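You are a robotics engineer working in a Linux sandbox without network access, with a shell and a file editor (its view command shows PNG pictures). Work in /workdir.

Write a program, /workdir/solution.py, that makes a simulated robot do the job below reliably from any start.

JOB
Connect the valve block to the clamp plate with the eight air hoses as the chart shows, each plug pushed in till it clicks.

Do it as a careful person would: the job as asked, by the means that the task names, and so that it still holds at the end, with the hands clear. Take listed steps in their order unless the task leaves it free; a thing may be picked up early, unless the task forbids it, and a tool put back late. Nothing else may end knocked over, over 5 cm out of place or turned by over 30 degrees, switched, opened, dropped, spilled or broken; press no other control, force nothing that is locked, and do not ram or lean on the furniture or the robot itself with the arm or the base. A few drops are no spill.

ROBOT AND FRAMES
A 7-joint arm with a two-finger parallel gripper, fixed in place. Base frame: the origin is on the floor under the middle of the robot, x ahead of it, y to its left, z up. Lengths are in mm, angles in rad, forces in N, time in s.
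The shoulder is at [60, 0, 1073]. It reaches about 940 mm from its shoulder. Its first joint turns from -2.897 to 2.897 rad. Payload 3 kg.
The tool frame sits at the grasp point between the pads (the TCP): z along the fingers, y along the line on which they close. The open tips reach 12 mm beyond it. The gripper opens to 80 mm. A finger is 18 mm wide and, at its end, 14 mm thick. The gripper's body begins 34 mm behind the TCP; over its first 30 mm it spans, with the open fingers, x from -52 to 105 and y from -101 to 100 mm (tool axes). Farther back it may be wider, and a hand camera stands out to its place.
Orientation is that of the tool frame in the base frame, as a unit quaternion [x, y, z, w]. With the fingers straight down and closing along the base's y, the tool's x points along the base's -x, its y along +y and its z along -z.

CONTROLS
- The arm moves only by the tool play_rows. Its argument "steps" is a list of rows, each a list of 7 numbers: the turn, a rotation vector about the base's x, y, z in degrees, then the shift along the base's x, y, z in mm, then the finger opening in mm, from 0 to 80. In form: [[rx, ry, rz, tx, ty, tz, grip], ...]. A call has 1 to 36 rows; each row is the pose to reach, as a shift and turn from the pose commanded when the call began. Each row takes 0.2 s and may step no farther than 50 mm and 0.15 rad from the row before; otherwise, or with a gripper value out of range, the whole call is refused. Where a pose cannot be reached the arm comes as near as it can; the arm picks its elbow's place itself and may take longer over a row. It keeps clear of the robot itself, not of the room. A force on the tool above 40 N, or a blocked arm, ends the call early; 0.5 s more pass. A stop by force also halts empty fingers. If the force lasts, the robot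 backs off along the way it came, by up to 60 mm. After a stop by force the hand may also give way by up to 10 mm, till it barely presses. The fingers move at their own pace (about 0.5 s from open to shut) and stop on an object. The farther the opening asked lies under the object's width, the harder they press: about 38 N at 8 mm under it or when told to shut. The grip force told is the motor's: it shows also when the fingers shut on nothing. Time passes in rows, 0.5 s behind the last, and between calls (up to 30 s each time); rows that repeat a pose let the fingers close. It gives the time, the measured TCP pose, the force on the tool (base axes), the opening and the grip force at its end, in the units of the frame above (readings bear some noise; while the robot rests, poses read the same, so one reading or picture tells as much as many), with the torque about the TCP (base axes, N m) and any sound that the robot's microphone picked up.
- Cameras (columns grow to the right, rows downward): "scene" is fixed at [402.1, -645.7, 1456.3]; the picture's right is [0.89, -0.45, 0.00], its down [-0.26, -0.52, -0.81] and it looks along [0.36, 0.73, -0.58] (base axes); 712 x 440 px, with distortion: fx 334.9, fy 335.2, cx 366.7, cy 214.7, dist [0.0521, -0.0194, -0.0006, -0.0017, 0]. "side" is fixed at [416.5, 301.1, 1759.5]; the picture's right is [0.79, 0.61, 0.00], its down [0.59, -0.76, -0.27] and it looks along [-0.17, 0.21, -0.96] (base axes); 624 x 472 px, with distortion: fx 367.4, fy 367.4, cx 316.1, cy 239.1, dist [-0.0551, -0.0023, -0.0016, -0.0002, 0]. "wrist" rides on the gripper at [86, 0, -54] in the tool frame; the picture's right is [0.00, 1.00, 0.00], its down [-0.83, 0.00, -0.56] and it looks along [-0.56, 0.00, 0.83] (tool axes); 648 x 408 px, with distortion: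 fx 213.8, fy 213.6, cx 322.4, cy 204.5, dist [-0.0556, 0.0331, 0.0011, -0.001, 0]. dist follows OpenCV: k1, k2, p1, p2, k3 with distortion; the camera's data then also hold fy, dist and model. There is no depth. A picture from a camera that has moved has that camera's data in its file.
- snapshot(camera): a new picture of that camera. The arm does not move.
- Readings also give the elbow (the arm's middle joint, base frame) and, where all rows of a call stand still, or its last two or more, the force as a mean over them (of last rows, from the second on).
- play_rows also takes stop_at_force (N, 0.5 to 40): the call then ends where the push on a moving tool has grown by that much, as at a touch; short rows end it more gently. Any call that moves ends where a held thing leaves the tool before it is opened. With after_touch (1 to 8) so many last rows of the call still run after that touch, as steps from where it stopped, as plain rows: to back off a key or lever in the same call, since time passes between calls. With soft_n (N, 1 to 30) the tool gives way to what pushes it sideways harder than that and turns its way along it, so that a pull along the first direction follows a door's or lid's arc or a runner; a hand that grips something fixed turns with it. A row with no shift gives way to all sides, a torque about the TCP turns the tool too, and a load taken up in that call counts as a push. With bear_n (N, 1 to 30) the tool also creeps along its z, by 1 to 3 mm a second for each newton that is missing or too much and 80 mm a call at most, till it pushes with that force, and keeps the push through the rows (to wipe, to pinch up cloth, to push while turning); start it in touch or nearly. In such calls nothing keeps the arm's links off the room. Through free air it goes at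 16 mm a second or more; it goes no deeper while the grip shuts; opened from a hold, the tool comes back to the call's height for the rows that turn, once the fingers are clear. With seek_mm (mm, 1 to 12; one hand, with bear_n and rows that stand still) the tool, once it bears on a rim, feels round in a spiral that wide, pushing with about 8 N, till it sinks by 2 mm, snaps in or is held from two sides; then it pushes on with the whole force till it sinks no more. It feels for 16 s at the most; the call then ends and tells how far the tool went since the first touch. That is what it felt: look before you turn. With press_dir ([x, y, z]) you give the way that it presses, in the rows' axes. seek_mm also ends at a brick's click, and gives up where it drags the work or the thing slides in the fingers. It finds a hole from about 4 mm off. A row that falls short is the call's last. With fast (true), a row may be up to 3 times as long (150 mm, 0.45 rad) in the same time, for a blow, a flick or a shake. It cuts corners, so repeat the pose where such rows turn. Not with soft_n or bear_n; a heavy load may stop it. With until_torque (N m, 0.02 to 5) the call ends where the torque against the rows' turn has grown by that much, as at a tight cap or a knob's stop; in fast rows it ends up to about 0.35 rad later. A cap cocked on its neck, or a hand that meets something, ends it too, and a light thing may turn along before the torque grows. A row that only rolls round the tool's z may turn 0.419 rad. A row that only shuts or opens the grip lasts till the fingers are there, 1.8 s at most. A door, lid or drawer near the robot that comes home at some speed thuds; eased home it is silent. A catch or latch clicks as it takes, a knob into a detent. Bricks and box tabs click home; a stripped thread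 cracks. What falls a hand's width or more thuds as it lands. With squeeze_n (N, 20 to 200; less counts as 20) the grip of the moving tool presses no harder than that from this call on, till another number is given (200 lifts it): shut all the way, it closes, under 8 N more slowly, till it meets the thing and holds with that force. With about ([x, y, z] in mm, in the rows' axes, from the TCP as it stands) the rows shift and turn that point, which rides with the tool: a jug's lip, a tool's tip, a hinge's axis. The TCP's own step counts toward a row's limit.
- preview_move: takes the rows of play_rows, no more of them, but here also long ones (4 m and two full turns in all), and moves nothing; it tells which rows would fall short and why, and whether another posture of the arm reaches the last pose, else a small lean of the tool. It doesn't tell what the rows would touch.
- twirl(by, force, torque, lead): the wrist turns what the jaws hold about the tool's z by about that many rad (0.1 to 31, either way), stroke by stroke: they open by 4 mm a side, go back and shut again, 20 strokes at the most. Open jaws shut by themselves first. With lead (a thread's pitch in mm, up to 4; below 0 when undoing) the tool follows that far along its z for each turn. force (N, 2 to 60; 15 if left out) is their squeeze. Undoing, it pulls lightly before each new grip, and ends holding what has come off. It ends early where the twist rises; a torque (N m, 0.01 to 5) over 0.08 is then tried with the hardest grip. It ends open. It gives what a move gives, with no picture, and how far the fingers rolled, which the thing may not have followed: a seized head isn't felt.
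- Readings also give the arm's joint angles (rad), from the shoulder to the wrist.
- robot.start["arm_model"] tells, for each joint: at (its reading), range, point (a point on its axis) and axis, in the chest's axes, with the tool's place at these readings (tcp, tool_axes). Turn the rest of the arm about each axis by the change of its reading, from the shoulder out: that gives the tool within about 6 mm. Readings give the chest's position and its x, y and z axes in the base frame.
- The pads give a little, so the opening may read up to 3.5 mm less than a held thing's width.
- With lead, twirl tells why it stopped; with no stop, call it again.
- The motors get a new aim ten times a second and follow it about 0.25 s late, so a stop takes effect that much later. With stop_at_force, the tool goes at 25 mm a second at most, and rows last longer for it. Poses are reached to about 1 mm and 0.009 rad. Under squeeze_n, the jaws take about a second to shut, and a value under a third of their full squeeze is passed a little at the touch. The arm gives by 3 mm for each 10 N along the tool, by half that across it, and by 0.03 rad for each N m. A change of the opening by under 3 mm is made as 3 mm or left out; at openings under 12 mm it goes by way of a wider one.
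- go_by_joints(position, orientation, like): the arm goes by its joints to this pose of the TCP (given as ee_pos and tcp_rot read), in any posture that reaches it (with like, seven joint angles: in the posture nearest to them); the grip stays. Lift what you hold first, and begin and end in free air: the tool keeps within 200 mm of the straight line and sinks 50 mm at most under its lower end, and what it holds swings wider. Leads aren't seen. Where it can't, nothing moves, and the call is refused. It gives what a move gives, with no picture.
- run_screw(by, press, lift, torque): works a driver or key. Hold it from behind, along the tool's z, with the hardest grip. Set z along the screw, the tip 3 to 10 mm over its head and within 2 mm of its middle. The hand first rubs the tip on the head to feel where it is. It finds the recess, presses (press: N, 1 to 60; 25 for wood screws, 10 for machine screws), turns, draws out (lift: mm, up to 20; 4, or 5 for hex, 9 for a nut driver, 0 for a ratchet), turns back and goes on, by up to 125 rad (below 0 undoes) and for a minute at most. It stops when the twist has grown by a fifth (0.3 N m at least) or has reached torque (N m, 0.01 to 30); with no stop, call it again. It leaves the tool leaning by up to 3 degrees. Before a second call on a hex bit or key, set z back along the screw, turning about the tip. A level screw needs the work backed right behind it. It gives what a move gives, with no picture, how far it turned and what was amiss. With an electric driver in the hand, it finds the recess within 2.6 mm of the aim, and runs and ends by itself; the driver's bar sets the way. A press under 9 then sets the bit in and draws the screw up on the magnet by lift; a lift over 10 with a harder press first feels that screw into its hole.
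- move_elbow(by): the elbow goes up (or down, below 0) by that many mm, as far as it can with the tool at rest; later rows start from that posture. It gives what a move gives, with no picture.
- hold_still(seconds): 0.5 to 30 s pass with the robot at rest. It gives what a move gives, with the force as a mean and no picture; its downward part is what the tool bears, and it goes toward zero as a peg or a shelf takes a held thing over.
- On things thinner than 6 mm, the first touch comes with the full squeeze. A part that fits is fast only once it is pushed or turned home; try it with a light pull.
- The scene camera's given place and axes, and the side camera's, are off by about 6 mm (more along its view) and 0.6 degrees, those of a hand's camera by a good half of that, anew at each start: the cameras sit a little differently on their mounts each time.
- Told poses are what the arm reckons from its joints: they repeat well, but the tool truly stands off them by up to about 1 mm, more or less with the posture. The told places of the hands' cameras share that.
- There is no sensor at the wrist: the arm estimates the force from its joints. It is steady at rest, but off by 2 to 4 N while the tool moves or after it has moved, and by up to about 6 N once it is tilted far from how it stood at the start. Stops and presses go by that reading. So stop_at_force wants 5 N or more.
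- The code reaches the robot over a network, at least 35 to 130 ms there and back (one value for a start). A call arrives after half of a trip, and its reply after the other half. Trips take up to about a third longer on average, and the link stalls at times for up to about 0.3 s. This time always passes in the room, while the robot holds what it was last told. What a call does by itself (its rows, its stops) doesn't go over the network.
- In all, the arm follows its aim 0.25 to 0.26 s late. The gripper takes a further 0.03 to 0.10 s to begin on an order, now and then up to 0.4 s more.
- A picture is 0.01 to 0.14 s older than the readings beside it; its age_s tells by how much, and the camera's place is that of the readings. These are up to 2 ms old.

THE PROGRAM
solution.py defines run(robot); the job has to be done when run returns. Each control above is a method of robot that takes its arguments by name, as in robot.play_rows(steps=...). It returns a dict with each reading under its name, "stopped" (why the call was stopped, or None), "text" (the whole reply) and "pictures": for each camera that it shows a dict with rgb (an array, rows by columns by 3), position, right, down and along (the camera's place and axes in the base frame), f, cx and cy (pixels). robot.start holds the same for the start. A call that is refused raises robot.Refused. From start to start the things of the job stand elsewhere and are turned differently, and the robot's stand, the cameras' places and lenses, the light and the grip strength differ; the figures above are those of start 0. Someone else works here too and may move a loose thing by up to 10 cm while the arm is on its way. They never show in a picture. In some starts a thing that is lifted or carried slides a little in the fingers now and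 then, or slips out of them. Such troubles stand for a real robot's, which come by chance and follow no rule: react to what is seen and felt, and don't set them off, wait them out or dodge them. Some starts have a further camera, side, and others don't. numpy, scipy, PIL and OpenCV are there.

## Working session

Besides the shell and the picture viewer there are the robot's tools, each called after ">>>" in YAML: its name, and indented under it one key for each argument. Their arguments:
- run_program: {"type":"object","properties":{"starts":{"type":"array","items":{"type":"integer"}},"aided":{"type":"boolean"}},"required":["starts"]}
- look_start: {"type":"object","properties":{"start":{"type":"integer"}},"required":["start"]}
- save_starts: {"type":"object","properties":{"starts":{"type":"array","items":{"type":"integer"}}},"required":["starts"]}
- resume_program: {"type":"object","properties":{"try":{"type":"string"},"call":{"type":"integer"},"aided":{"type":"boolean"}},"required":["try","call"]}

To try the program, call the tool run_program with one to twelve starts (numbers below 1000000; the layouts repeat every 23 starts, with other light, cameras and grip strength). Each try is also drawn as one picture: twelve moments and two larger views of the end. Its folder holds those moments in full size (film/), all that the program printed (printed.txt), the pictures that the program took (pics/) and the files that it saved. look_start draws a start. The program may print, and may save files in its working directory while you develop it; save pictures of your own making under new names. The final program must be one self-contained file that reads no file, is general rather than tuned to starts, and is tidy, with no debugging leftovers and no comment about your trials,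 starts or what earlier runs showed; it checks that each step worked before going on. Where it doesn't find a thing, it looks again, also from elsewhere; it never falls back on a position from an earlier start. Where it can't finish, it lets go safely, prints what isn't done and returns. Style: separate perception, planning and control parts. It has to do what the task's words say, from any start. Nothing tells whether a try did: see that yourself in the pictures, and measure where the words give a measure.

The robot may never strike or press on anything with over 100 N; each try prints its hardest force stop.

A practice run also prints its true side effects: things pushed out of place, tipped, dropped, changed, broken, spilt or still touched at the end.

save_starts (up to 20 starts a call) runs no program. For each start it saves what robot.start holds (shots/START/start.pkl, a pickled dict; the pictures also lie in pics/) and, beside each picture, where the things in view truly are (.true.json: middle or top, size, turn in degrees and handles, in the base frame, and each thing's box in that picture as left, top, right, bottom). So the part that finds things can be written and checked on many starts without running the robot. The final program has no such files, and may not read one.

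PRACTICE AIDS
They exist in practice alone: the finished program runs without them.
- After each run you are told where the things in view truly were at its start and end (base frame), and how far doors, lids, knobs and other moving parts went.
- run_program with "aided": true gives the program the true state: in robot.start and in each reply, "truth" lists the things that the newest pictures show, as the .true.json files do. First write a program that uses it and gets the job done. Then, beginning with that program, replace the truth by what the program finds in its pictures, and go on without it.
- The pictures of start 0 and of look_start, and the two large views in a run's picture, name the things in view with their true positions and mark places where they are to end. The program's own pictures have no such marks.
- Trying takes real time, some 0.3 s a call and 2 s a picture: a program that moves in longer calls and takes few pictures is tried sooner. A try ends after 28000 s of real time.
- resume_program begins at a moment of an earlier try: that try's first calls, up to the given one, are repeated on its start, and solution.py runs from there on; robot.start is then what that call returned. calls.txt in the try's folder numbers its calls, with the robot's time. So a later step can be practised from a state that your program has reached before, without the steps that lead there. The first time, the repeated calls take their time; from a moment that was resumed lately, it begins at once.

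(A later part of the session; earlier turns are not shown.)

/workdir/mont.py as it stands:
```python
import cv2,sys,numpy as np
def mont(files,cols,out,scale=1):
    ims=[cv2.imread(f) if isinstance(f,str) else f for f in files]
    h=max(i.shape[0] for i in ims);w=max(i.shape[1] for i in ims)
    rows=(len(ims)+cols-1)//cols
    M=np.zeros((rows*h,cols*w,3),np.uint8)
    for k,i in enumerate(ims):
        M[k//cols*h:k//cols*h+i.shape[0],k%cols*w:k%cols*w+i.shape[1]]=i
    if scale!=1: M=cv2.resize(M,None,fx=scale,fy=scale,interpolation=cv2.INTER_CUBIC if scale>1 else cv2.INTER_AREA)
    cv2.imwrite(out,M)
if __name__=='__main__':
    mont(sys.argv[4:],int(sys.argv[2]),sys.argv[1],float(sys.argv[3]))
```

>>> run_program:
  starts: [210,212,226,211,215,216,218,220,221,222,229,225]

```text
start 210: the program ran to its end; ended at 984 s after 497 calls; force stops 0; side effects: none; picture: runs/024_start210/film.png
truly, at the start (base frame, mm): blue air hose middle [430.0, 105.0, 744.0]; blue hose plug middle [246.0, 288.0, 747.0], turned -135.0 degrees; blue hose plug middle [614.0, -79.0, 747.0], turned -136.0 degrees; yellow air hose middle [450.0, 124.0, 744.0]; yellow hose plug middle [266.0, 308.0, 747.0], turned -137.0 degrees; yellow hose plug middle [634.0, -59.0, 747.0], turned -137.0 degrees; blue air hose middle [553.0, 71.0, 744.0]; blue hose plug middle [360.0, 244.0, 747.0], turned 41.0 degrees; blue hose plug middle [766.0, -76.0, 747.0], turned -122.0 degrees; yellow air hose middle [484.0, 160.0, 745.0]; yellow hose plug middle [305.0, 349.0, 747.0], turned 44.0 degrees; yellow hose plug middle [656.0, -34.0, 748.0], turned -132.0 degrees; blue air hose middle [509.0, 184.0, 744.0]; blue hose plug middle [325.0, 368.0, 747.0], turned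 -140.0 degrees; blue hose plug middle [693.0, 0.0, 747.0], turned -154.0 degrees; yellow air hose middle [717.0, 177.0, 768.0]
truly, at the end (base frame, mm): blue air hose middle [557.0, 157.0, 759.0]; blue hose plug middle [555.0, 336.0, 769.0], turned -35.0 degrees; blue hose plug middle [733.0, 158.0, 770.0], turned -61.0 degrees; yellow air hose middle [580.0, 135.0, 757.0]; yellow hose plug middle [579.0, 311.0, 770.0], turned -42.0 degrees; yellow hose plug middle [757.0, 134.0, 770.0], turned -130.0 degrees; blue air hose middle [461.0, 253.0, 759.0]; blue hose plug middle [459.0, 432.0, 770.0], turned -52.0 degrees; blue hose plug middle [637.0, 253.0, 770.0], turned -51.0 degrees; yellow air hose middle [484.0, 230.0, 756.0]; yellow hose plug middle [482.0, 407.0, 770.0], turned -45.0 degrees; yellow hose plug middle [661.0, 230.0, 770.0], turned -45.0 degrees; blue air hose middle [581.0, 183.0, 757.0]; blue hose plug middle [507.0, 383.0, 770.0], turned -31.0 degrees; blue hose plug middle [781.0, 110.0, 770.0], turned -47.0 degrees; yellow air hose middle [509.0, 257.0, 755.0]
All eight hoses are connected.

start 212: the program ran to its end; ended at 2082 s after 1026 calls; force stops 1, the hardest at 45 N; side effects: none; picture: runs/024_start212/film.png
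truly, at the start (base frame, mm): blue air hose middle [326.0, -311.0, 746.0]; blue hose plug middle [396.0, -65.0, 748.0], turned 166.0 degrees; blue hose plug middle [318.0, -568.0, 747.0], turned 5.0 degrees; yellow air hose middle [343.0, -208.0, 744.0]; yellow hose plug middle [310.0, 49.0, 747.0], turned 173.0 degrees; yellow hose plug middle [341.0, -467.0, 747.0], turned 145.0 degrees; blue air hose middle [387.0, -292.0, 744.0]; blue hose plug middle [380.0, -32.0, 747.0], turned 79.0 degrees; blue hose plug middle [393.0, -552.0, 747.0], turned 144.0 degrees; yellow air hose middle [411.0, -230.0, 744.0]; yellow hose plug middle [412.0, 30.0, 747.0], turned 164.0 degrees; yellow hose plug middle [412.0, -490.0, 747.0], turned 163.0 degrees; blue air hose middle [498.0, -337.0, 747.0]; blue hose plug middle [425.0, -88.0, 747.0], turned -161.0 degrees; blue hose plug middle [543.0, -591.0, 747.0], turned 4.0 degrees; yellow air hose middle [463.0, -208.0, 744.0]
truly, at the end (base frame, mm): blue air hose middle [455.0, -279.0, 758.0]; blue hose plug middle [579.0, -155.0, 770.0], turned -137.0 degrees; blue hose plug middle [580.0, -406.0, 770.0], turned 128.0 degrees; yellow air hose middle [455.0, -315.0, 761.0]; yellow hose plug middle [580.0, -189.0, 770.0], turned -90.0 degrees; yellow hose plug middle [580.0, -441.0, 770.0], turned 176.0 degrees; blue air hose middle [455.0, -145.0, 758.0]; blue hose plug middle [580.0, -19.0, 770.0], turned -87.0 degrees; blue hose plug middle [580.0, -271.0, 770.0], turned -98.0 degrees; yellow air hose middle [457.0, -180.0, 757.0]; yellow hose plug middle [580.0, -53.0, 770.0], turned 90.0 degrees; yellow hose plug middle [580.0, -305.0, 770.0], turned 90.0 degrees; blue air hose middle [490.0, -281.0, 756.0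]; blue hose plug middle [579.0, -474.0, 769.0], turned 89.0 degrees; blue hose plug middle [579.0, -88.0, 769.0], turned 91.0 degrees; yellow air hose middle [488.0, -312.0, 758.0]
All eight hoses are connected.

start 226: the program ran to its end; ended at 932 s after 483 calls; force stops 0; side effects: none; picture: runs/024_start226/film.png
truly, at the start (base frame, mm): blue air hose middle [296.0, 319.0, 744.0]; blue hose plug middle [36.0, 313.0, 747.0], turned -89.0 degrees; blue hose plug middle [556.0, 326.0, 747.0], turned -90.0 degrees; yellow air hose middle [280.0, 356.0, 744.0]; yellow hose plug middle [20.0, 356.0, 747.0], turned -92.0 degrees; yellow hose plug middle [540.0, 356.0, 747.0], turned -91.0 degrees; blue air hose middle [388.0, 477.0, 747.0]; blue hose plug middle [141.0, 420.0, 747.0], turned 113.0 degrees; blue hose plug middle [642.0, 456.0, 748.0], turned -100.0 degrees; yellow air hose middle [251.0, 405.0, 744.0]; yellow hose plug middle [-9.0, 408.0, 747.0], turned -114.0 degrees; yellow hose plug middle [511.0, 402.0, 747.0], turned -101.0 degrees; blue air hose middle [280.0, 440.0, 744.0]; blue hose plug middle [20.0, 440.0, 747.0], turned -99.0 degrees; blue hose plug middle [540.0, 440.0, 747.0], turned -112.0 degrees; yellow air hose middle [280.0, 468.0, 744.0]
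truly, at the end (base frame, mm): blue air hose middle [332.0, 455.0, 760.0]; blue hose plug middle [205.0, 580.0, 770.0], turned -4.0 degrees; blue hose plug middle [457.0, 580.0, 770.0], turned 98.0 degrees; yellow air hose middle [364.0, 456.0, 758.0]; yellow hose plug middle [239.0, 580.0, 770.0], turned 0.0 degrees; yellow hose plug middle [491.0, 580.0, 770.0], turned -176.0 degrees; blue air hose middle [330.0, 490.0, 755.0]; blue hose plug middle [137.0, 580.0, 770.0], turned 0.0 degrees; blue hose plug middle [524.0, 579.0, 769.0], turned 3.0 degrees; yellow air hose middle [227.0, 455.0, 757.0]; yellow hose plug middle [103.0, 579.0, 770.0], turned 41.0 degrees; yellow hose plug middle [355.0, 580.0, 770.0], turned 1.0 degrees; blue air hose middle [195.0, 456.0, 756.0]; blue hose plug middle [69.0, 580.0, 770.0], turned 14.0 degrees; blue hose plug middle [321.0, 580.0, 770.0], turned -1.0 degrees; yellow air hose middle [365.0, 489.0, 758.0]
All eight hoses are connected.

start 211: the program ran to its end; ended at 903 s after 496 calls; force stops 0; side effects: none; picture: runs/024_start211/film.png
truly, at the start (base frame, mm): blue air hose middle [448.0, 144.0, 744.0]; blue hose plug middle [266.0, 329.0, 747.0], turned -136.0 degrees; blue hose plug middle [631.0, -41.0, 747.0], turned -137.0 degrees; yellow air hose middle [450.0, 195.0, 744.0]; yellow hose plug middle [266.0, 379.0, 747.0], turned -137.0 degrees; yellow hose plug middle [634.0, 11.0, 747.0], turned -136.0 degrees; blue air hose middle [469.0, 214.0, 744.0]; blue hose plug middle [286.0, 399.0, 747.0], turned -142.0 degrees; blue hose plug middle [645.0, 24.0, 747.0], turned -176.0 degrees; yellow air hose middle [486.0, 231.0, 744.0]; yellow hose plug middle [306.0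, 418.0, 747.0], turned -151.0 degrees; yellow hose plug middle [656.0, 35.0, 747.0], turned -155.0 degrees; blue air hose middle [575.0, 210.0, 746.0]; blue hose plug middle [379.0, 380.0, 747.0], turned -149.0 degrees; blue hose plug middle [769.0, 38.0, 747.0], turned 48.0 degrees; yellow air hose middle [506.0, 278.0, 744.0]
truly, at the end (base frame, mm): blue air hose middle [557.0, 229.0, 757.0]; blue hose plug middle [555.0, 406.0, 770.0], turned -46.0 degrees; blue hose plug middle [733.0, 228.0, 770.0], turned 167.0 degrees; yellow air hose middle [580.0, 205.0, 759.0]; yellow hose plug middle [579.0, 383.0, 770.0], turned -16.0 degrees; yellow hose plug middle [757.0, 204.0, 770.0], turned 163.0 degrees; blue air hose middle [459.0, 325.0, 757.0]; blue hose plug middle [458.0, 502.0, 770.0], turned 48.0 degrees; blue hose plug middle [637.0, 325.0, 770.0], turned -51.0 degrees; yellow air hose middle [484.0, 302.0, 754.0]; yellow hose plug middle [483.0, 479.0, 770.0], turned -12.0 degrees; yellow hose plug middle [661.0, 300.0, 769.0], turned -52.0 degrees; blue air hose middle [583.0, 255.0, 757.0]; blue hose plug middle [507.0, 454.0, 770.0], turned 133.0 degrees; blue hose plug middle [781.0, 180.0, 770.0], turned 136.0 degrees; yellow air hose middle [604.0, 230.0, 758.0]
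All eight hoses are connected.

start 215: the program ran to its end; ended at 978 s after 466 calls; force stops 0; side effects: none; picture: runs/024_start215/film.png
truly, at the start (base frame, mm): blue air hose middle [332.0, 326.0, 744.0]; blue hose plug middle [150.0, 511.0, 747.0], turned -136.0 degrees; blue hose plug middle [514.0, 141.0, 747.0], turned -137.0 degrees; yellow air hose middle [379.0, 337.0, 744.0]; yellow hose plug middle [195.0, 520.0, 747.0], turned -137.0 degrees; yellow hose plug middle [563.0, 153.0, 747.0], turned -136.0 degrees; blue air hose middle [399.0, 356.0, 744.0]; blue hose plug middle [215.0, 540.0, 747.0], turned -135.0 degrees; blue hose plug middle [583.0, 172.0, 747.0], turned -136.0 degrees; yellow air hose middle [497.0, 319.0, 744.0]; yellow hose plug middle [300.0, 486.0, 747.0], turned 78.0 degrees; yellow hose plug middle [706.0, 164.0, 747.0], turned -150.0 degrees; blue air hose middle [441.0, 399.0, 745.0]; blue hose plug middle [255.0, 580.0, 747.0], turned -142.0 degrees; blue hose plug middle [624.0, 213.0, 748.0], turned -47.0 degrees; yellow air hose middle [458.0, 420.0, 744.0]
truly, at the end (base frame, mm): blue air hose middle [486.0, 369.0, 759.0]; blue hose plug middle [484.0, 548.0, 771.0], turned -55.0 degrees; blue hose plug middle [663.0, 370.0, 770.0], turned -62.0 degrees; yellow air hose middle [510.0, 346.0, 757.0]; yellow hose plug middle [509.0, 523.0, 770.0], turned -46.0 degrees; yellow hose plug middle [687.0, 346.0, 770.0], turned -74.0 degrees; blue air hose middle [389.0, 467.0, 757.0]; blue hose plug middle [388.0, 644.0, 770.0], turned -25.0 degrees; blue hose plug middle [566.0, 465.0, 770.0], turned -48.0 degrees; yellow air hose middle [413.0, 443.0, 755.0]; yellow hose plug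 middle [412.0, 619.0, 770.0], turned 62.0 degrees; yellow hose plug middle [590.0, 442.0, 770.0], turned -52.0 degrees; blue air hose middle [509.0, 395.0, 758.0]; blue hose plug middle [437.0, 596.0, 770.0], turned 117.0 degrees; blue hose plug middle [710.0, 322.0, 770.0], turned -52.0 degrees; yellow air hose middle [535.0, 371.0, 756.0]
All eight hoses are connected.

start 216: the program ran to its end; ended at 871 s after 445 calls; force stops 0; side effects: none; picture: runs/024_start216/film.png
truly, at the start (base frame, mm): blue air hose middle [484.0, 100.0, 744.0]; blue hose plug middle [298.0, 282.0, 747.0], turned -135.0 degrees; blue hose plug middle [670.0, -82.0, 747.0], turned -136.0 degrees; yellow air hose middle [485.0, 160.0, 744.0]; yellow hose plug middle [301.0, 344.0, 747.0], turned -137.0 degrees; yellow hose plug middle [669.0, -24.0, 747.0], turned -136.0 degrees; blue air hose middle [546.0, 133.0, 744.0]; blue hose plug middle [357.0, 312.0, 747.0], turned -133.0 degrees; blue hose plug middle [734.0, -45.0, 747.0], turned -134.0 degrees; yellow air hose middle [507.0, 205.0, 744.0]; yellow hose plug middle [321.0, 387.0, 747.0], turned -137.0 degrees; yellow hose plug middle [692.0, 23.0, 747.0], turned -137.0 degrees; blue air hose middle [635.0, 201.0, 747.0]; blue hose plug middle [407.0, 324.0, 747.0], turned 62.0 degrees; blue hose plug middle [852.0, 58.0, 748.0], turned -126.0 degrees; yellow air hose middle [559.0, 235.0, 744.0]
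truly, at the end (base frame, mm): blue air hose middle [592.0, 193.0, 760.0]; blue hose plug middle [590.0, 371.0, 770.0], turned -52.0 degrees; blue hose plug middle [769.0, 193.0, 770.0], turned -122.0 degrees; yellow air hose middle [616.0, 170.0, 758.0]; yellow hose plug middle [614.0, 347.0, 770.0], turned -82.0 degrees; yellow hose plug middle [793.0, 169.0, 770.0], turned 145.0 degrees; blue air hose middle [495.0, 290.0, 757.0]; blue hose plug middle [494.0, 467.0, 770.0], turned 38.0 degrees; blue hose plug middle [672.0, 289.0, 770.0], turned -49.0 degrees; yellow air hose middle [519.0, 266.0, 755.0]; yellow hose plug middle [518.0, 443.0, 770.0], turned -7.0 degrees; yellow hose plug middle [696.0, 265.0, 770.0], turned -51.0 degrees; blue air hose middle [616.0, 219.0, 754.0]; blue hose plug middle [543.0, 419.0, 770.0], turned -41.0 degrees; blue hose plug middle [816.0, 145.0, 770.0], turned -47.0 degrees; yellow air hose middle [640.0, 195.0, 759.0]
All eight hoses are connected.

start 218: the program ran to its end; ended at 941 s after 482 calls; force stops 0; side effects: none; picture: runs/024_start218/film.png
truly, at the start (base frame, mm): blue air hose middle [410.0, 245.0, 744.0]; blue hose plug middle [221.0, 424.0, 747.0], turned -134.0 degrees; blue hose plug middle [599.0, 66.0, 747.0], turned -135.0 degrees; yellow air hose middle [480.0, 217.0, 744.0]; yellow hose plug middle [300.0, 405.0, 747.0], turned -139.0 degrees; yellow hose plug middle [660.0, 29.0, 747.0], turned -138.0 degrees; blue air hose middle [454.0, 282.0, 744.0]; blue hose plug middle [269.0, 466.0, 747.0], turned -135.0 degrees; blue hose plug middle [638.0, 99.0, 747.0], turned -136.0 degrees; yellow air hose middle [489.0, 306.0, 744.0]; yellow hose plug middle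 [305.0, 489.0, 747.0], turned -137.0 degrees; yellow hose plug middle [673.0, 122.0, 747.0], turned -136.0 degrees; blue air hose middle [509.0, 325.0, 744.0]; blue hose plug middle [325.0, 509.0, 747.0], turned -135.0 degrees; blue hose plug middle [693.0, 141.0, 747.0], turned -136.0 degrees; yellow air hose middle [592.0, 308.0, 744.0]
truly, at the end (base frame, mm): blue air hose middle [557.0, 299.0, 759.0]; blue hose plug middle [555.0, 477.0, 770.0], turned -105.0 degrees; blue hose plug middle [733.0, 299.0, 770.0], turned 156.0 degrees; yellow air hose middle [580.0, 276.0, 757.0]; yellow hose plug middle [579.0, 453.0, 770.0], turned -74.0 degrees; yellow hose plug middle [757.0, 275.0, 770.0], turned 132.0 degrees; blue air hose middle [460.0, 397.0, 757.0]; blue hose plug middle [459.0, 573.0, 770.0], turned 116.0 degrees; blue hose plug middle [637.0, 395.0, 770.0], turned 52.0 degrees; yellow air hose middle [483.0, 372.0, 754.0]; yellow hose plug middle [482.0, 549.0, 770.0], turned -23.0 degrees; yellow hose plug middle [660.0, 370.0, 770.0], turned -53.0 degrees; blue air hose middle [579.0, 324.0, 757.0]; blue hose plug middle [507.0, 524.0, 770.0], turned 97.0 degrees; blue hose plug middle [780.0, 251.0, 770.0], turned 154.0 degrees; yellow air hose middle [605.0, 302.0, 753.0]
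All eight hoses are connected.

start 220: the program ran to its end; ended at 919 s after 496 calls; force stops 0; side effects: none; picture: runs/024_start220/film.png
truly, at the start (base frame, mm): blue air hose middle [371.0, 82.0, 744.0]; blue hose plug middle [187.0, 266.0, 747.0], turned -135.0 degrees; blue hose plug middle [555.0, -102.0, 747.0], turned -136.0 degrees; yellow air hose middle [414.0, 89.0, 744.0]; yellow hose plug middle [230.0, 273.0, 747.0], turned -137.0 degrees; yellow hose plug middle [598.0, -95.0, 747.0], turned -136.0 degrees; blue air hose middle [434.0, 109.0, 744.0]; blue hose plug middle [250.0, 293.0, 747.0], turned -135.0 degrees; blue hose plug middle [618.0, -75.0, 747.0], turned -136.0 degrees; yellow air hose middle [454.0, 129.0, 744.0]; yellow hose plug middle [270.0, 313.0, 747.0], turned -137.0 degrees; yellow hose plug middle [638.0, -55.0, 747.0], turned -136.0 degrees; blue air hose middle [474.0, 148.0, 744.0]; blue hose plug middle [290.0, 332.0, 747.0], turned -135.0 degrees; blue hose plug middle [658.0, -35.0, 747.0], turned -136.0 degrees; yellow air hose middle [617.0, 185.0, 744.0]
truly, at the end (base frame, mm): blue air hose middle [522.0, 122.0, 760.0]; blue hose plug middle [520.0, 300.0, 770.0], turned -62.0 degrees; blue hose plug middle [698.0, 122.0, 770.0], turned 143.0 degrees; yellow air hose middle [546.0, 99.0, 757.0]; yellow hose plug middle [543.0, 276.0, 770.0], turned -41.0 degrees; yellow hose plug middle [722.0, 98.0, 770.0], turned -64.0 degrees; blue air hose middle [424.0, 220.0, 758.0]; blue hose plug middle [424.0, 397.0, 770.0], turned 135.0 degrees; blue hose plug middle [602.0, 219.0, 770.0], turned 136.0 degrees; yellow air hose middle [449.0, 196.0, 754.0]; yellow hose plug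 middle [448.0, 372.0, 769.0], turned 71.0 degrees; yellow hose plug middle [626.0, 194.0, 770.0], turned -107.0 degrees; blue air hose middle [545.0, 148.0, 758.0]; blue hose plug middle [472.0, 348.0, 770.0], turned -34.0 degrees; blue hose plug middle [746.0, 75.0, 770.0], turned -75.0 degrees; yellow air hose middle [473.0, 221.0, 754.0]
All eight hoses are connected.

start 221: the program ran to its end; ended at 818 s after 433 calls; force stops 0; side effects: none; picture: runs/024_start221/film.png
truly, at the start (base frame, mm): blue air hose middle [367.0, 155.0, 744.0]; blue hose plug middle [182.0, 337.0, 747.0], turned -135.0 degrees; blue hose plug middle [553.0, -27.0, 747.0], turned -136.0 degrees; yellow air hose middle [414.0, 160.0, 744.0]; yellow hose plug middle [231.0, 344.0, 747.0], turned -137.0 degrees; yellow hose plug middle [598.0, -24.0, 747.0], turned -136.0 degrees; blue air hose middle [434.0, 179.0, 744.0]; blue hose plug middle [250.0, 363.0, 747.0], turned -135.0 degrees; blue hose plug middle [618.0, -4.0, 747.0], turned -136.0 degrees; yellow air hose middle [454.0, 199.0, 744.0]; yellow hose plug middle [270.0, 383.0, 747.0], turned -137.0 degrees; yellow hose plug middle [638.0, 15.0, 747.0], turned -136.0 degrees; blue air hose middle [474.0, 219.0, 744.0]; blue hose plug middle [290.0, 403.0, 747.0], turned -135.0 degrees; blue hose plug middle [658.0, 35.0, 747.0], turned -136.0 degrees; yellow air hose middle [494.0, 239.0, 744.0]
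truly, at the end (base frame, mm): blue air hose middle [522.0, 192.0, 759.0]; blue hose plug middle [520.0, 371.0, 770.0], turned -42.0 degrees; blue hose plug middle [698.0, 193.0, 770.0], turned 152.0 degrees; yellow air hose middle [545.0, 170.0, 757.0]; yellow hose plug middle [544.0, 347.0, 770.0], turned -45.0 degrees; yellow hose plug middle [722.0, 169.0, 770.0], turned -116.0 degrees; blue air hose middle [424.0, 290.0, 758.0]; blue hose plug middle [424.0, 467.0, 770.0], turned -46.0 degrees; blue hose plug middle [601.0, 289.0, 770.0], turned -24.0 degrees; yellow air hose middle [449.0, 266.0, 755.0]; yellow hose plug middle [447.0, 443.0, 770.0], turned -17.0 degrees; yellow hose plug middle [626.0, 265.0, 770.0], turned -45.0 degrees; blue air hose middle [544.0, 218.0, 758.0]; blue hose plug middle [472.0, 419.0, 770.0], turned -43.0 degrees; blue hose plug middle [745.0, 145.0, 770.0], turned -56.0 degrees; yellow air hose middle [569.0, 194.0, 756.0]
All eight hoses are connected.

start 222: the program ran to its end; ended at 901 s after 462 calls; force stops 1, the hardest at 40 N; side effects: none; picture: runs/024_start222/film.png
truly, at the start (base frame, mm): blue air hose middle [260.0, 369.0, 744.0]; blue hose plug middle [0.0, 362.0, 747.0], turned -88.0 degrees; blue hose plug middle [520.0, 375.0, 747.0], turned -89.0 degrees; yellow air hose middle [280.0, 406.0, 744.0]; yellow hose plug middle [20.0, 406.0, 747.0], turned -92.0 degrees; yellow hose plug middle [540.0, 406.0, 747.0], turned -92.0 degrees; blue air hose middle [368.0, 486.0, 746.0]; blue hose plug middle [115.0, 429.0, 747.0], turned -73.0 degrees; blue hose plug middle [625.0, 527.0, 747.0], turned 96.0 degrees; yellow air hose middle [276.0, 469.0, 746.0]; yellow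 hose plug middle [17.0, 473.0, 747.0], turned 93.0 degrees; yellow hose plug middle [535.0, 443.0, 747.0], turned -98.0 degrees; blue air hose middle [280.0, 494.0, 744.0]; blue hose plug middle [21.0, 489.0, 747.0], turned -96.0 degrees; blue hose plug middle [539.0, 477.0, 747.0], turned -112.0 degrees; yellow air hose middle [270.0, 519.0, 744.0]
truly, at the end (base frame, mm): blue air hose middle [332.0, 505.0, 759.0]; blue hose plug middle [205.0, 629.0, 770.0], turned 3.0 degrees; blue hose plug middle [457.0, 630.0, 770.0], turned -128.0 degrees; yellow air hose middle [365.0, 506.0, 757.0]; yellow hose plug middle [239.0, 630.0, 770.0], turned -20.0 degrees; yellow hose plug middle [491.0, 630.0, 770.0], turned -44.0 degrees; blue air hose middle [202.0, 520.0, 758.0]; blue hose plug middle [68.0, 630.0, 770.0], turned 177.0 degrees; blue hose plug middle [321.0, 630.0, 770.0], turned -178.0 degrees; yellow air hose middle [199.0, 515.0, 758.0]; yellow hose plug middle [102.0, 630.0, 770.0], turned -1.0 degrees; yellow hose plug middle [354.0, 630.0, 770.0], turned -2.0 degrees; blue air hose middle [324.0, 541.0, 756.0]; blue hose plug middle [138.0, 630.0, 770.0], turned 13.0 degrees; blue hose plug middle [524.0, 630.0, 770.0], turned -58.0 degrees; yellow air hose middle [364.0, 541.0, 755.0]
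All eight hoses are connected.

start 229: the program ran to its end; ended at 774 s after 420 calls; force stops 0; side effects: none; picture: runs/024_start229/film.png
truly, at the start (base frame, mm): blue air hose middle [333.0, 368.0, 744.0]; blue hose plug middle [74.0, 373.0, 747.0], turned -91.0 degrees; blue hose plug middle [593.0, 363.0, 747.0], turned -92.0 degrees; yellow air hose middle [406.0, 436.0, 744.0]; yellow hose plug middle [150.0, 395.0, 747.0], turned 142.0 degrees; yellow hose plug middle [662.0, 480.0, 747.0], turned -83.0 degrees; blue air hose middle [400.0, 445.0, 746.0]; blue hose plug middle [141.0, 442.0, 747.0], turned -83.0 degrees; blue hose plug middle [660.0, 436.0, 747.0], turned 90.0 degrees; yellow air hose middle [324.0, 460.0, 745.0]; yellow hose plug middle [64.0, 461.0, 747.0], turned 100.0 degrees; yellow hose plug middle [583.0, 449.0, 748.0], turned -7.0 degrees; blue air hose middle [330.0, 490.0, 744.0]; blue hose plug middle [70.0, 490.0, 747.0], turned -90.0 degrees; blue hose plug middle [590.0, 490.0, 747.0], turned -91.0 degrees; yellow air hose middle [330.0, 518.0, 744.0]
truly, at the end (base frame, mm): blue air hose middle [382.0, 505.0, 759.0]; blue hose plug middle [255.0, 630.0, 770.0], turned -39.0 degrees; blue hose plug middle [507.0, 629.0, 770.0], turned -158.0 degrees; yellow air hose middle [415.0, 506.0, 757.0]; yellow hose plug middle [289.0, 630.0, 770.0], turned -30.0 degrees; yellow hose plug middle [541.0, 630.0, 770.0], turned -130.0 degrees; blue air hose middle [244.0, 506.0, 758.0]; blue hose plug middle [119.0, 630.0, 770.0], turned 179.0 degrees; blue hose plug middle [371.0, 630.0, 770.0], turned -176.0 degrees; yellow air hose middle [280.0, 505.0, 755.0]; yellow hose plug middle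 [153.0, 629.0, 770.0], turned 1.0 degrees; yellow hose plug middle [405.0, 630.0, 770.0], turned 0.0 degrees; blue air hose middle [381.0, 540.0, 758.0]; blue hose plug middle [187.0, 630.0, 770.0], turned 58.0 degrees; blue hose plug middle [574.0, 630.0, 770.0], turned -4.0 degrees; yellow air hose middle [415.0, 541.0, 756.0]
All eight hoses are connected.

start 225: the program ran to its end; ended at 1904 s after 922 calls; force stops 1, the hardest at 40 N; side effects: none; picture: runs/024_start225/film.png
truly, at the start (base frame, mm): blue air hose middle [201.0, 412.0, 744.0]; blue hose plug middle [-59.0, 415.0, 747.0], turned -91.0 degrees; blue hose plug middle [461.0, 408.0, 747.0], turned -92.0 degrees; yellow air hose middle [180.0, 456.0, 744.0]; yellow hose plug middle [-80.0, 456.0, 747.0], turned -92.0 degrees; yellow hose plug middle [440.0, 456.0, 747.0], turned -91.0 degrees; blue air hose middle [180.0, 484.0, 744.0]; blue hose plug middle [-80.0, 484.0, 747.0], turned -90.0 degrees; blue hose plug middle [440.0, 484.0, 747.0], turned -91.0 degrees; yellow air hose middle [244.0, 631.0, 744.0]; yellow hose plug middle [-16.0, 641.0, 747.0], turned -108.0 degrees; yellow hose plug middle [503.0, 614.0, 747.0], turned -107.0 degrees; blue air hose middle [180.0, 540.0, 744.0]; blue hose plug middle [-80.0, 540.0, 747.0], turned -90.0 degrees; blue hose plug middle [440.0, 540.0, 747.0], turned -91.0 degrees; yellow air hose middle [245.0, 569.0, 744.0]
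truly, at the end (base frame, mm): blue air hose middle [231.0, 555.0, 759.0]; blue hose plug middle [105.0, 680.0, 770.0], turned -1.0 degrees; blue hose plug middle [357.0, 680.0, 770.0], turned -17.0 degrees; yellow air hose middle [265.0, 556.0, 757.0]; yellow hose plug middle [139.0, 680.0, 770.0], turned -2.0 degrees; yellow hose plug middle [391.0, 680.0, 770.0], turned -27.0 degrees; blue air hose middle [71.0, 567.0, 759.0]; blue hose plug middle [-32.0, 679.0, 769.0], turned 167.0 degrees; blue hose plug middle [220.0, 679.0, 770.0], turned -8.0 degrees; yellow air hose middle [266.0, 591.0, 753.0]; yellow hose plug middle [72.0, 680.0, 770.0], turned 14.0 degrees; yellow hose plug middle [458.0, 680.0, 770.0], turned -149.0 degrees; blue air hose middle [227.0, 592.0, 758.0]; blue hose plug middle [37.0, 680.0, 770.0], turned 3.0 degrees; blue hose plug middle [424.0, 680.0, 770.0], turned -134.0 degrees; yellow air hose middle [116.0, 562.0, 754.0]
Not connected: valve 1 blue to clamp B blue.
```

```bash
cd /workdir; python3 sm.py runs/024_start225 | cut -c1-150; for d in runs/024_*; do echo $d $(grep 'TRUTH' $d/log.txt | cut -c1-70) $(grep -c thud $d/log.txt); done
```

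```text
== runs/024_start225
21/p10 n0 b(-22,-25,179).92>00 g30,38 rake
30/p13 n0 y(11,-66,179).88>01 z7.5p2.2 g38,30 s0 {seek} OK5
52/p17 n1 y(451,-62,21).70>13 z8.p-4.5 g12,2 X s0[-26. -6.] {seek} OK8
79/p21 n2 b(-36,-25,179).88>00 g38,38 rake
88/p24 n2 b(-35,-25,179).88>00 g38,38 rake
97/p27 n2 b(472,-39,-5).88>12 g38,28 rake
107/p30 n2 b(469,-66,349).86>12 g38,2 s0[-20. -0.] SLIP
122/p33 n2 b(-50,-12,168).93>00 g38,38 rake STOP40
131/p36 n2 b(-50,-13,168).92>00 g38,38 rake
140/p39 n2 b(448,-106,-0).94>12 g14,2 s0[-20. -0.] {seek} OK8
172/p45 n3 stray b(388,-18,90).00>00
178/p48 n3 stray b(388,-18,90).00>00 haul s-236 {off 0.5}
191/p50 n3 y(574,-72,7).89>17 z8.8p-4.2 g38,26 s0 {seek} OK9
217/p54 n4 y(129,-75,162).80>05 g15,38 s0 {seek} OK6
240/p58 n5 b(-27,-32,152).85>00 g38,38 haul s-368 {off 1.0} {joints 0.937 0.503 > 1.333 0.052 }
260/p62 n5 b(37,-24,86).71>00 UNSEEN
268/p66 n5 stray b(388,-18,90).00>00
274/p69 n5 stray y(92,-136,180).90>03 g4,13 X s0[20. 0.] MISS
289/p74 n5 stray b(530,-149,4).93>16 g27,38 s0 {seek} OK6
312/p78 n6 b(108,-166,172).92>04 g32,4 s0[14. 14.] OK4
336/p82 n7 b(35,-24,91).59>00 UNSEEN
344/p86 n7 stray b(388,-18,90).00>00 haul s-284 {off -0.5}
360/p90 n7 stray y(93,-126,177).84>03 g14,2 X s0[-20. -0.] {seek} OK8
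388/p94 n8 doubt0.28 y(520,-130,12).73>11 g18,38 s0 {seek} OK5
410/p98 n9 doubt0.01 b(34,-25,89).53>00 UNSEEN
418/p102 n9 stray b(388,-18,90).00>00 haul s-308 {off -1.5} MISS
432/p106 n9 stray b(24,-210,181).95>02 g10,38 shift s-26 {off 0.0}
452/p112 n9 stray b(24,-190,178).95>02 g30,38 s0 OK4
477/p118 n10 stray b(474,-213,0).93>10 g38,10 s0[8. 8.] MISS
492/p123 n10 stray b(474,-205,2).93>10 g38,18 s0 {seek} OK5
518/p129 n11 stray b(388,-18,90).00>00 haul s-272 {off 1.0}
536/p133 n11 stray b(388,-18,90).00>00 haul s-368 {off -3.0}
554/p137 n11 stray b(388,-18,90).00>00 haul s-272 {off 0.5}
571/p141 n11 stray y(532,-235,-1).80>15 g38,35 s0 {seek} OK6
598/p147 n12 stray y(90,-244,186).89>07 g22,38 s0 {seek} OK6
625/p153 n13 stray b(388,-18,90).00>00 haul s-308 {off -1.5}
641/p157 n13 stray b(388,-18,90).00>00 haul s-284 {off 0.5}
659/p161 n13 stray b(388,-18,90).00>00 haul s-308 {off -0.5}
675/p165 n13 stray b(554,-283,-2).94>14 g38,38 s0 {seek} OK5
701/p171 n14 stray b(66,-263,188).95>06 g38,38 s0 {seek} OK7
729/p177 n15 stray b(388,-18,90).00>00 haul s-350 {off 1.5}
747/p181 n15 b(6,-21,135).81>00 z9.5p-9.1 g38,10 rake
760/p186 n15 b(6,-22,135).85>00 z9.5p-6.6 g38,10 haul s-284 {off 5.5}
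777/p190 n15 doubt0.95 b(460,-109,267).66>00 UNSEEN haul s-356 {off 0.5} {far x136 2.5 m0.89}
803/p197 n15 b(10,-22,132).80>00 z9.5p-9.0 g38,5 rake {far x136 2.5 m0.90}
818/p203 n15 b(8,-22,134).83>00 z9.1p-7.5 g38,8 rake
831/p208 n15 b(5,-22,136).85>00 z8.4p-4.9 g38,12 rake {far x136 2.4 m0.89}
846/p214 n15 b(3,-22,137).86>00 z9.1p-5.7 g38,16 haul s-314 {off 0.5} MISS {far x136 2.5 m0.88} {close x136 2.4 m0.88}
867/p221 n14 doubt0.04 b(127,-9,93).85>04 z28.9p-0.1 g38,38 shift s-26 {off -1.5} ~pop
887/p227 n14 b(144,-80,118).92>04 z9.p-7.1 g36,28 s-7 {seek} OK12
921/p233 n15
TRUTH links 33 29 25 34 35 30 20 28 open [((0, 0), (1, 2))]
runs/024_start210 TRUTH links 17 26 24 41 12 23 19 27 open [] 0
runs/024_start211 TRUTH links 24 32 30 36 17 27 26 28 open [] 0
runs/024_start212 TRUTH links 21 30 33 32 15 23 21 26 open [] 1
runs/024_start215 TRUTH links 23 27 26 33 16 23 17 26 open [] 0
runs/024_start216 TRUTH links 16 24 32 27 9 19 14 23 open [] 0
runs/024_start218 TRUTH links 22 31 27 40 17 24 21 29 open [] 0
runs/024_start220 TRUTH links 16 24 24 34 11 20 16 25 open [] 0
runs/024_start221 TRUTH links 83 26 24 36 15 23 20 28 open [] 0
runs/024_start222 TRUTH links 21 27 22 29 22 21 18 25 open [] 0
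runs/024_start225 TRUTH links 33 29 25 34 35 30 20 28 open [((0, 0), (1, 2))] 0
runs/024_start226 TRUTH links 17 27 79 28 13 19 16 25 open [] 0
runs/024_start229 TRUTH links 22 28 27 33 15 23 20 29 open [] 0
```

```bash
cd /workdir && python3 sm.py runs/024_start212 | cut -c1-150; cat maps.py
```

```text
== runs/024_start212
20/p10 n0 y(-4,-91,179).85>01 g32,38 s0 {seek} OK6
43/p14 n1 y(455,-19,23).77>13 g38,38 rake {joints -0.984 0.525 > -0.585 0.12 }
54/p17 n1 y(462,-66,7).82>13 g38,2 s0[-20. -0.] aside
75/p22 n1 y(378,-42,29).80>13 g38,38 rake
89/p27 n1 y(385,-52,25).76>13 g38,38 s-4 {seek} OK6
112/p31 n2 b(102,-54,157).92>00 g38,38 s-4 {seek} OK7
136/p35 n3 b(440,-125,-1).84>12 g2,2 X
143/p38 n3 b(440,-125,-1).85>12 g2,2 X
150/p41 n3 doubt0.50 b(646,-44,19).91>16 g38,38 s4 {seek} OK6
173/p45 n4 b(427,-122,7).93>12 g38,2 shift s-62 {off -1.0}
193/p51 n4 b(136,-151,170).93>04 g24,7 s-4[10. 10.] OK4
216/p55 n5 b(371,-113,23).86>12 z8.9p-5.3 g2,2 X shift s16 MISS
226/p58 n5 b(373,-112,24).86>12 z8.8p-5.5 g2,2 X shift s16 MISS
237/p61 n5 b(374,-111,24).87>12 z7.9p-4.7 g2,2 X haul s-152 {off -3.5}
256/p65 n5 b(425,-95,14).91>12 g15,2 s-7[-26. -6.] MISS
267/p68 n5 y(443,-101,18).56>17 g2,2 X nudge STOP45 ~pop {joints -0.3 -0.45 > -0.724 -0.037 } {close x34 0.0 m0.00} {close x136 0.0 m0.00} {close x-0 
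288/p76 n4 stray doubt1.00 y(448,-122,10).88>17 g38,38 shift s0
306/p81 n4 stray b(136,-18,90).00>16 haul s-368 {off 0.0}
325/p85 n4 stray stray b(136,-18,90).00>16 haul s-182 {off -7.0} ~pop {far x136 -10.5 m0.21} {close x136 -4.2 m0.01}
345/p90 n3 stray stray b(127,-30,143).92>16 g38,38 rake {joints -1.016 0.555 > -0.604 0.141 }
360/p95 n3 stray stray b(113,-56,149).92>16 g38,38 s0 {seek} OK6
390/p101 n4 stray stray b(412,-256,339).93>12 z14.4p-4.5 g38,38 s0 OK5
417/p107 n5 stray stray b(524,-19,90).00>04 haul s-302 {off 4.0}
435/p111 n5 stray stray b(524,-19,90).00>04 haul s-206 {off 7.5} {far x524 2.8 m0.87} {close x524 2.7 m0.86}
456/p116 n4 stray stray b(542,-9,89).82>04 z28.5p0.1 g38,38 s0 ~pop {seek} OK6
486/p122 n5 stray stray b(136,-18,90).00>16 haul s-230 {off -5.0}
502/p126 n5 stray stray b(136,-18,90).00>16 haul s-266 {off -1.0} {joints 0.152 -0.614 > -0.314 -0.148 }
522/p130 n5 stray stray b(136,-18,90).00>16 haul s-152 {off -6.5} ~pop {far x136 -9.0 m0.23} {close x136 -3.1 m0.22}
540/p135 n4 stray stray b(129,-33,92).93>16 g38,38 s0 {seek} OK6
570/p141 n5 stray stray b(524,-19,90).00>04 haul s-284 {off 2.5} ~thud
589/p145 n5 b(159,-161,221).93>04 g10,2 s0[-28. -8.] MISS
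607/p150 n5 b(123,-167,209).94>04 g5,23 s0[20. 0.] {seek} OK5
635/p156 n6 y(-57,-111,174).79>05 g38,38 s0 {seek} OK6
662/p162 n7 stray doubt0.01 y(506,-177,-6).74>17 g2,6 X s0[32. 12.] NOHOLD
684/p168 n7 y(588,-108,15).91>17 g38,38 s0 {seek} OK6
711/p174 n8 b(260,-137,184).93>02 z7.5p2.1 g38,2 s0[16. 16.] MISS
725/p179 n8 b(260,-140,185).94>02 g38,2 s0[16. 16.] MISS
739/p184 n8 y(24,-177,168).79>03 g38,38 s0 {seek} OK6
766/p190 n9 y(508,-180,5).77>11 g28,18 s0 {seek} OK6
793/p196 n10 b(260,-141,186).88>02 g38,2 shift s0 MISS
808/p201 n10 b(259,-141,185).91>02 g38,2 shift s-128 {off 0.0} {joints -1.028 0.565 > -0.719 0.258 }
828/p207 n10 b(98,-210,170).94>02 g38,38 s0 {seek} OK6
855/p213 n11 b(464,-222,2).94>10 g38,13 s0 {seek} OK6
882/p219 n12 b(251,-144,184).90>06 g27,5 s0[13. 13.] MISS
897/p224 n12 b(745,-231,338).95>14 g38,38 s0 {seek} OK6
920/p228 n13 doubt0.11 b(103,-135,349).79>06 z8.6p0.0 g2,2 X shift s-56 {off 0.5} {joints -0.995 0.532 > -0.595 0.133 }
941/p234 n13 stray b(456,-19,90).00>06 haul s-260 {off 0.0}
955/p236 n13 b(33,-203,186).95>06 g38,38 s0 {seek} OK5
977/p240 n14 y(513,-247,-3).82>15 g38,38 s0 {seek} OK6
1000/p244 n15 y(110,-280,191).87>07 g38,38 s0 {seek} OK6 {joints 0.204 -0.672 > -0.218 -0.246 }
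1025/p248 n16
TRUTH links 21 30 33 32 15 23 21 26 open []
import sys,glob
from mont import mont
# maps.py dir cols scale [idx...]
F=sorted(glob.glob(sys.argv[1]+'/map_*.jpg'))
if len(sys.argv)>4: F=[F[int(k)] for k in sys.argv[4:]]
mont(F,int(sys.argv[2]),'v/m.png',float(sys.argv[3])); print(len(F))
```

```bash
cd /workdir && python3 - <<'E'
import cv2,numpy as np,glob
def m(d,cs,out):
    ims=[cv2.resize(cv2.imread(f'{d}/map_{c:04d}.jpg'),None,fx=.7,fy=.7,interpolation=cv2.INTER_AREA) for c in cs]
    cv2.imwrite(out,np.vstack([np.hstack(ims[i:i+3]) for i in range(0,len(ims),3)]))
m('runs/024_start225',[21,30,79,122,172,240,260,747,921],'v/m.png')
m('runs/024_start212',[20,136,173,216,267,288,345,417,589],'v/m2.png')
E
```

```text
(no output)
```

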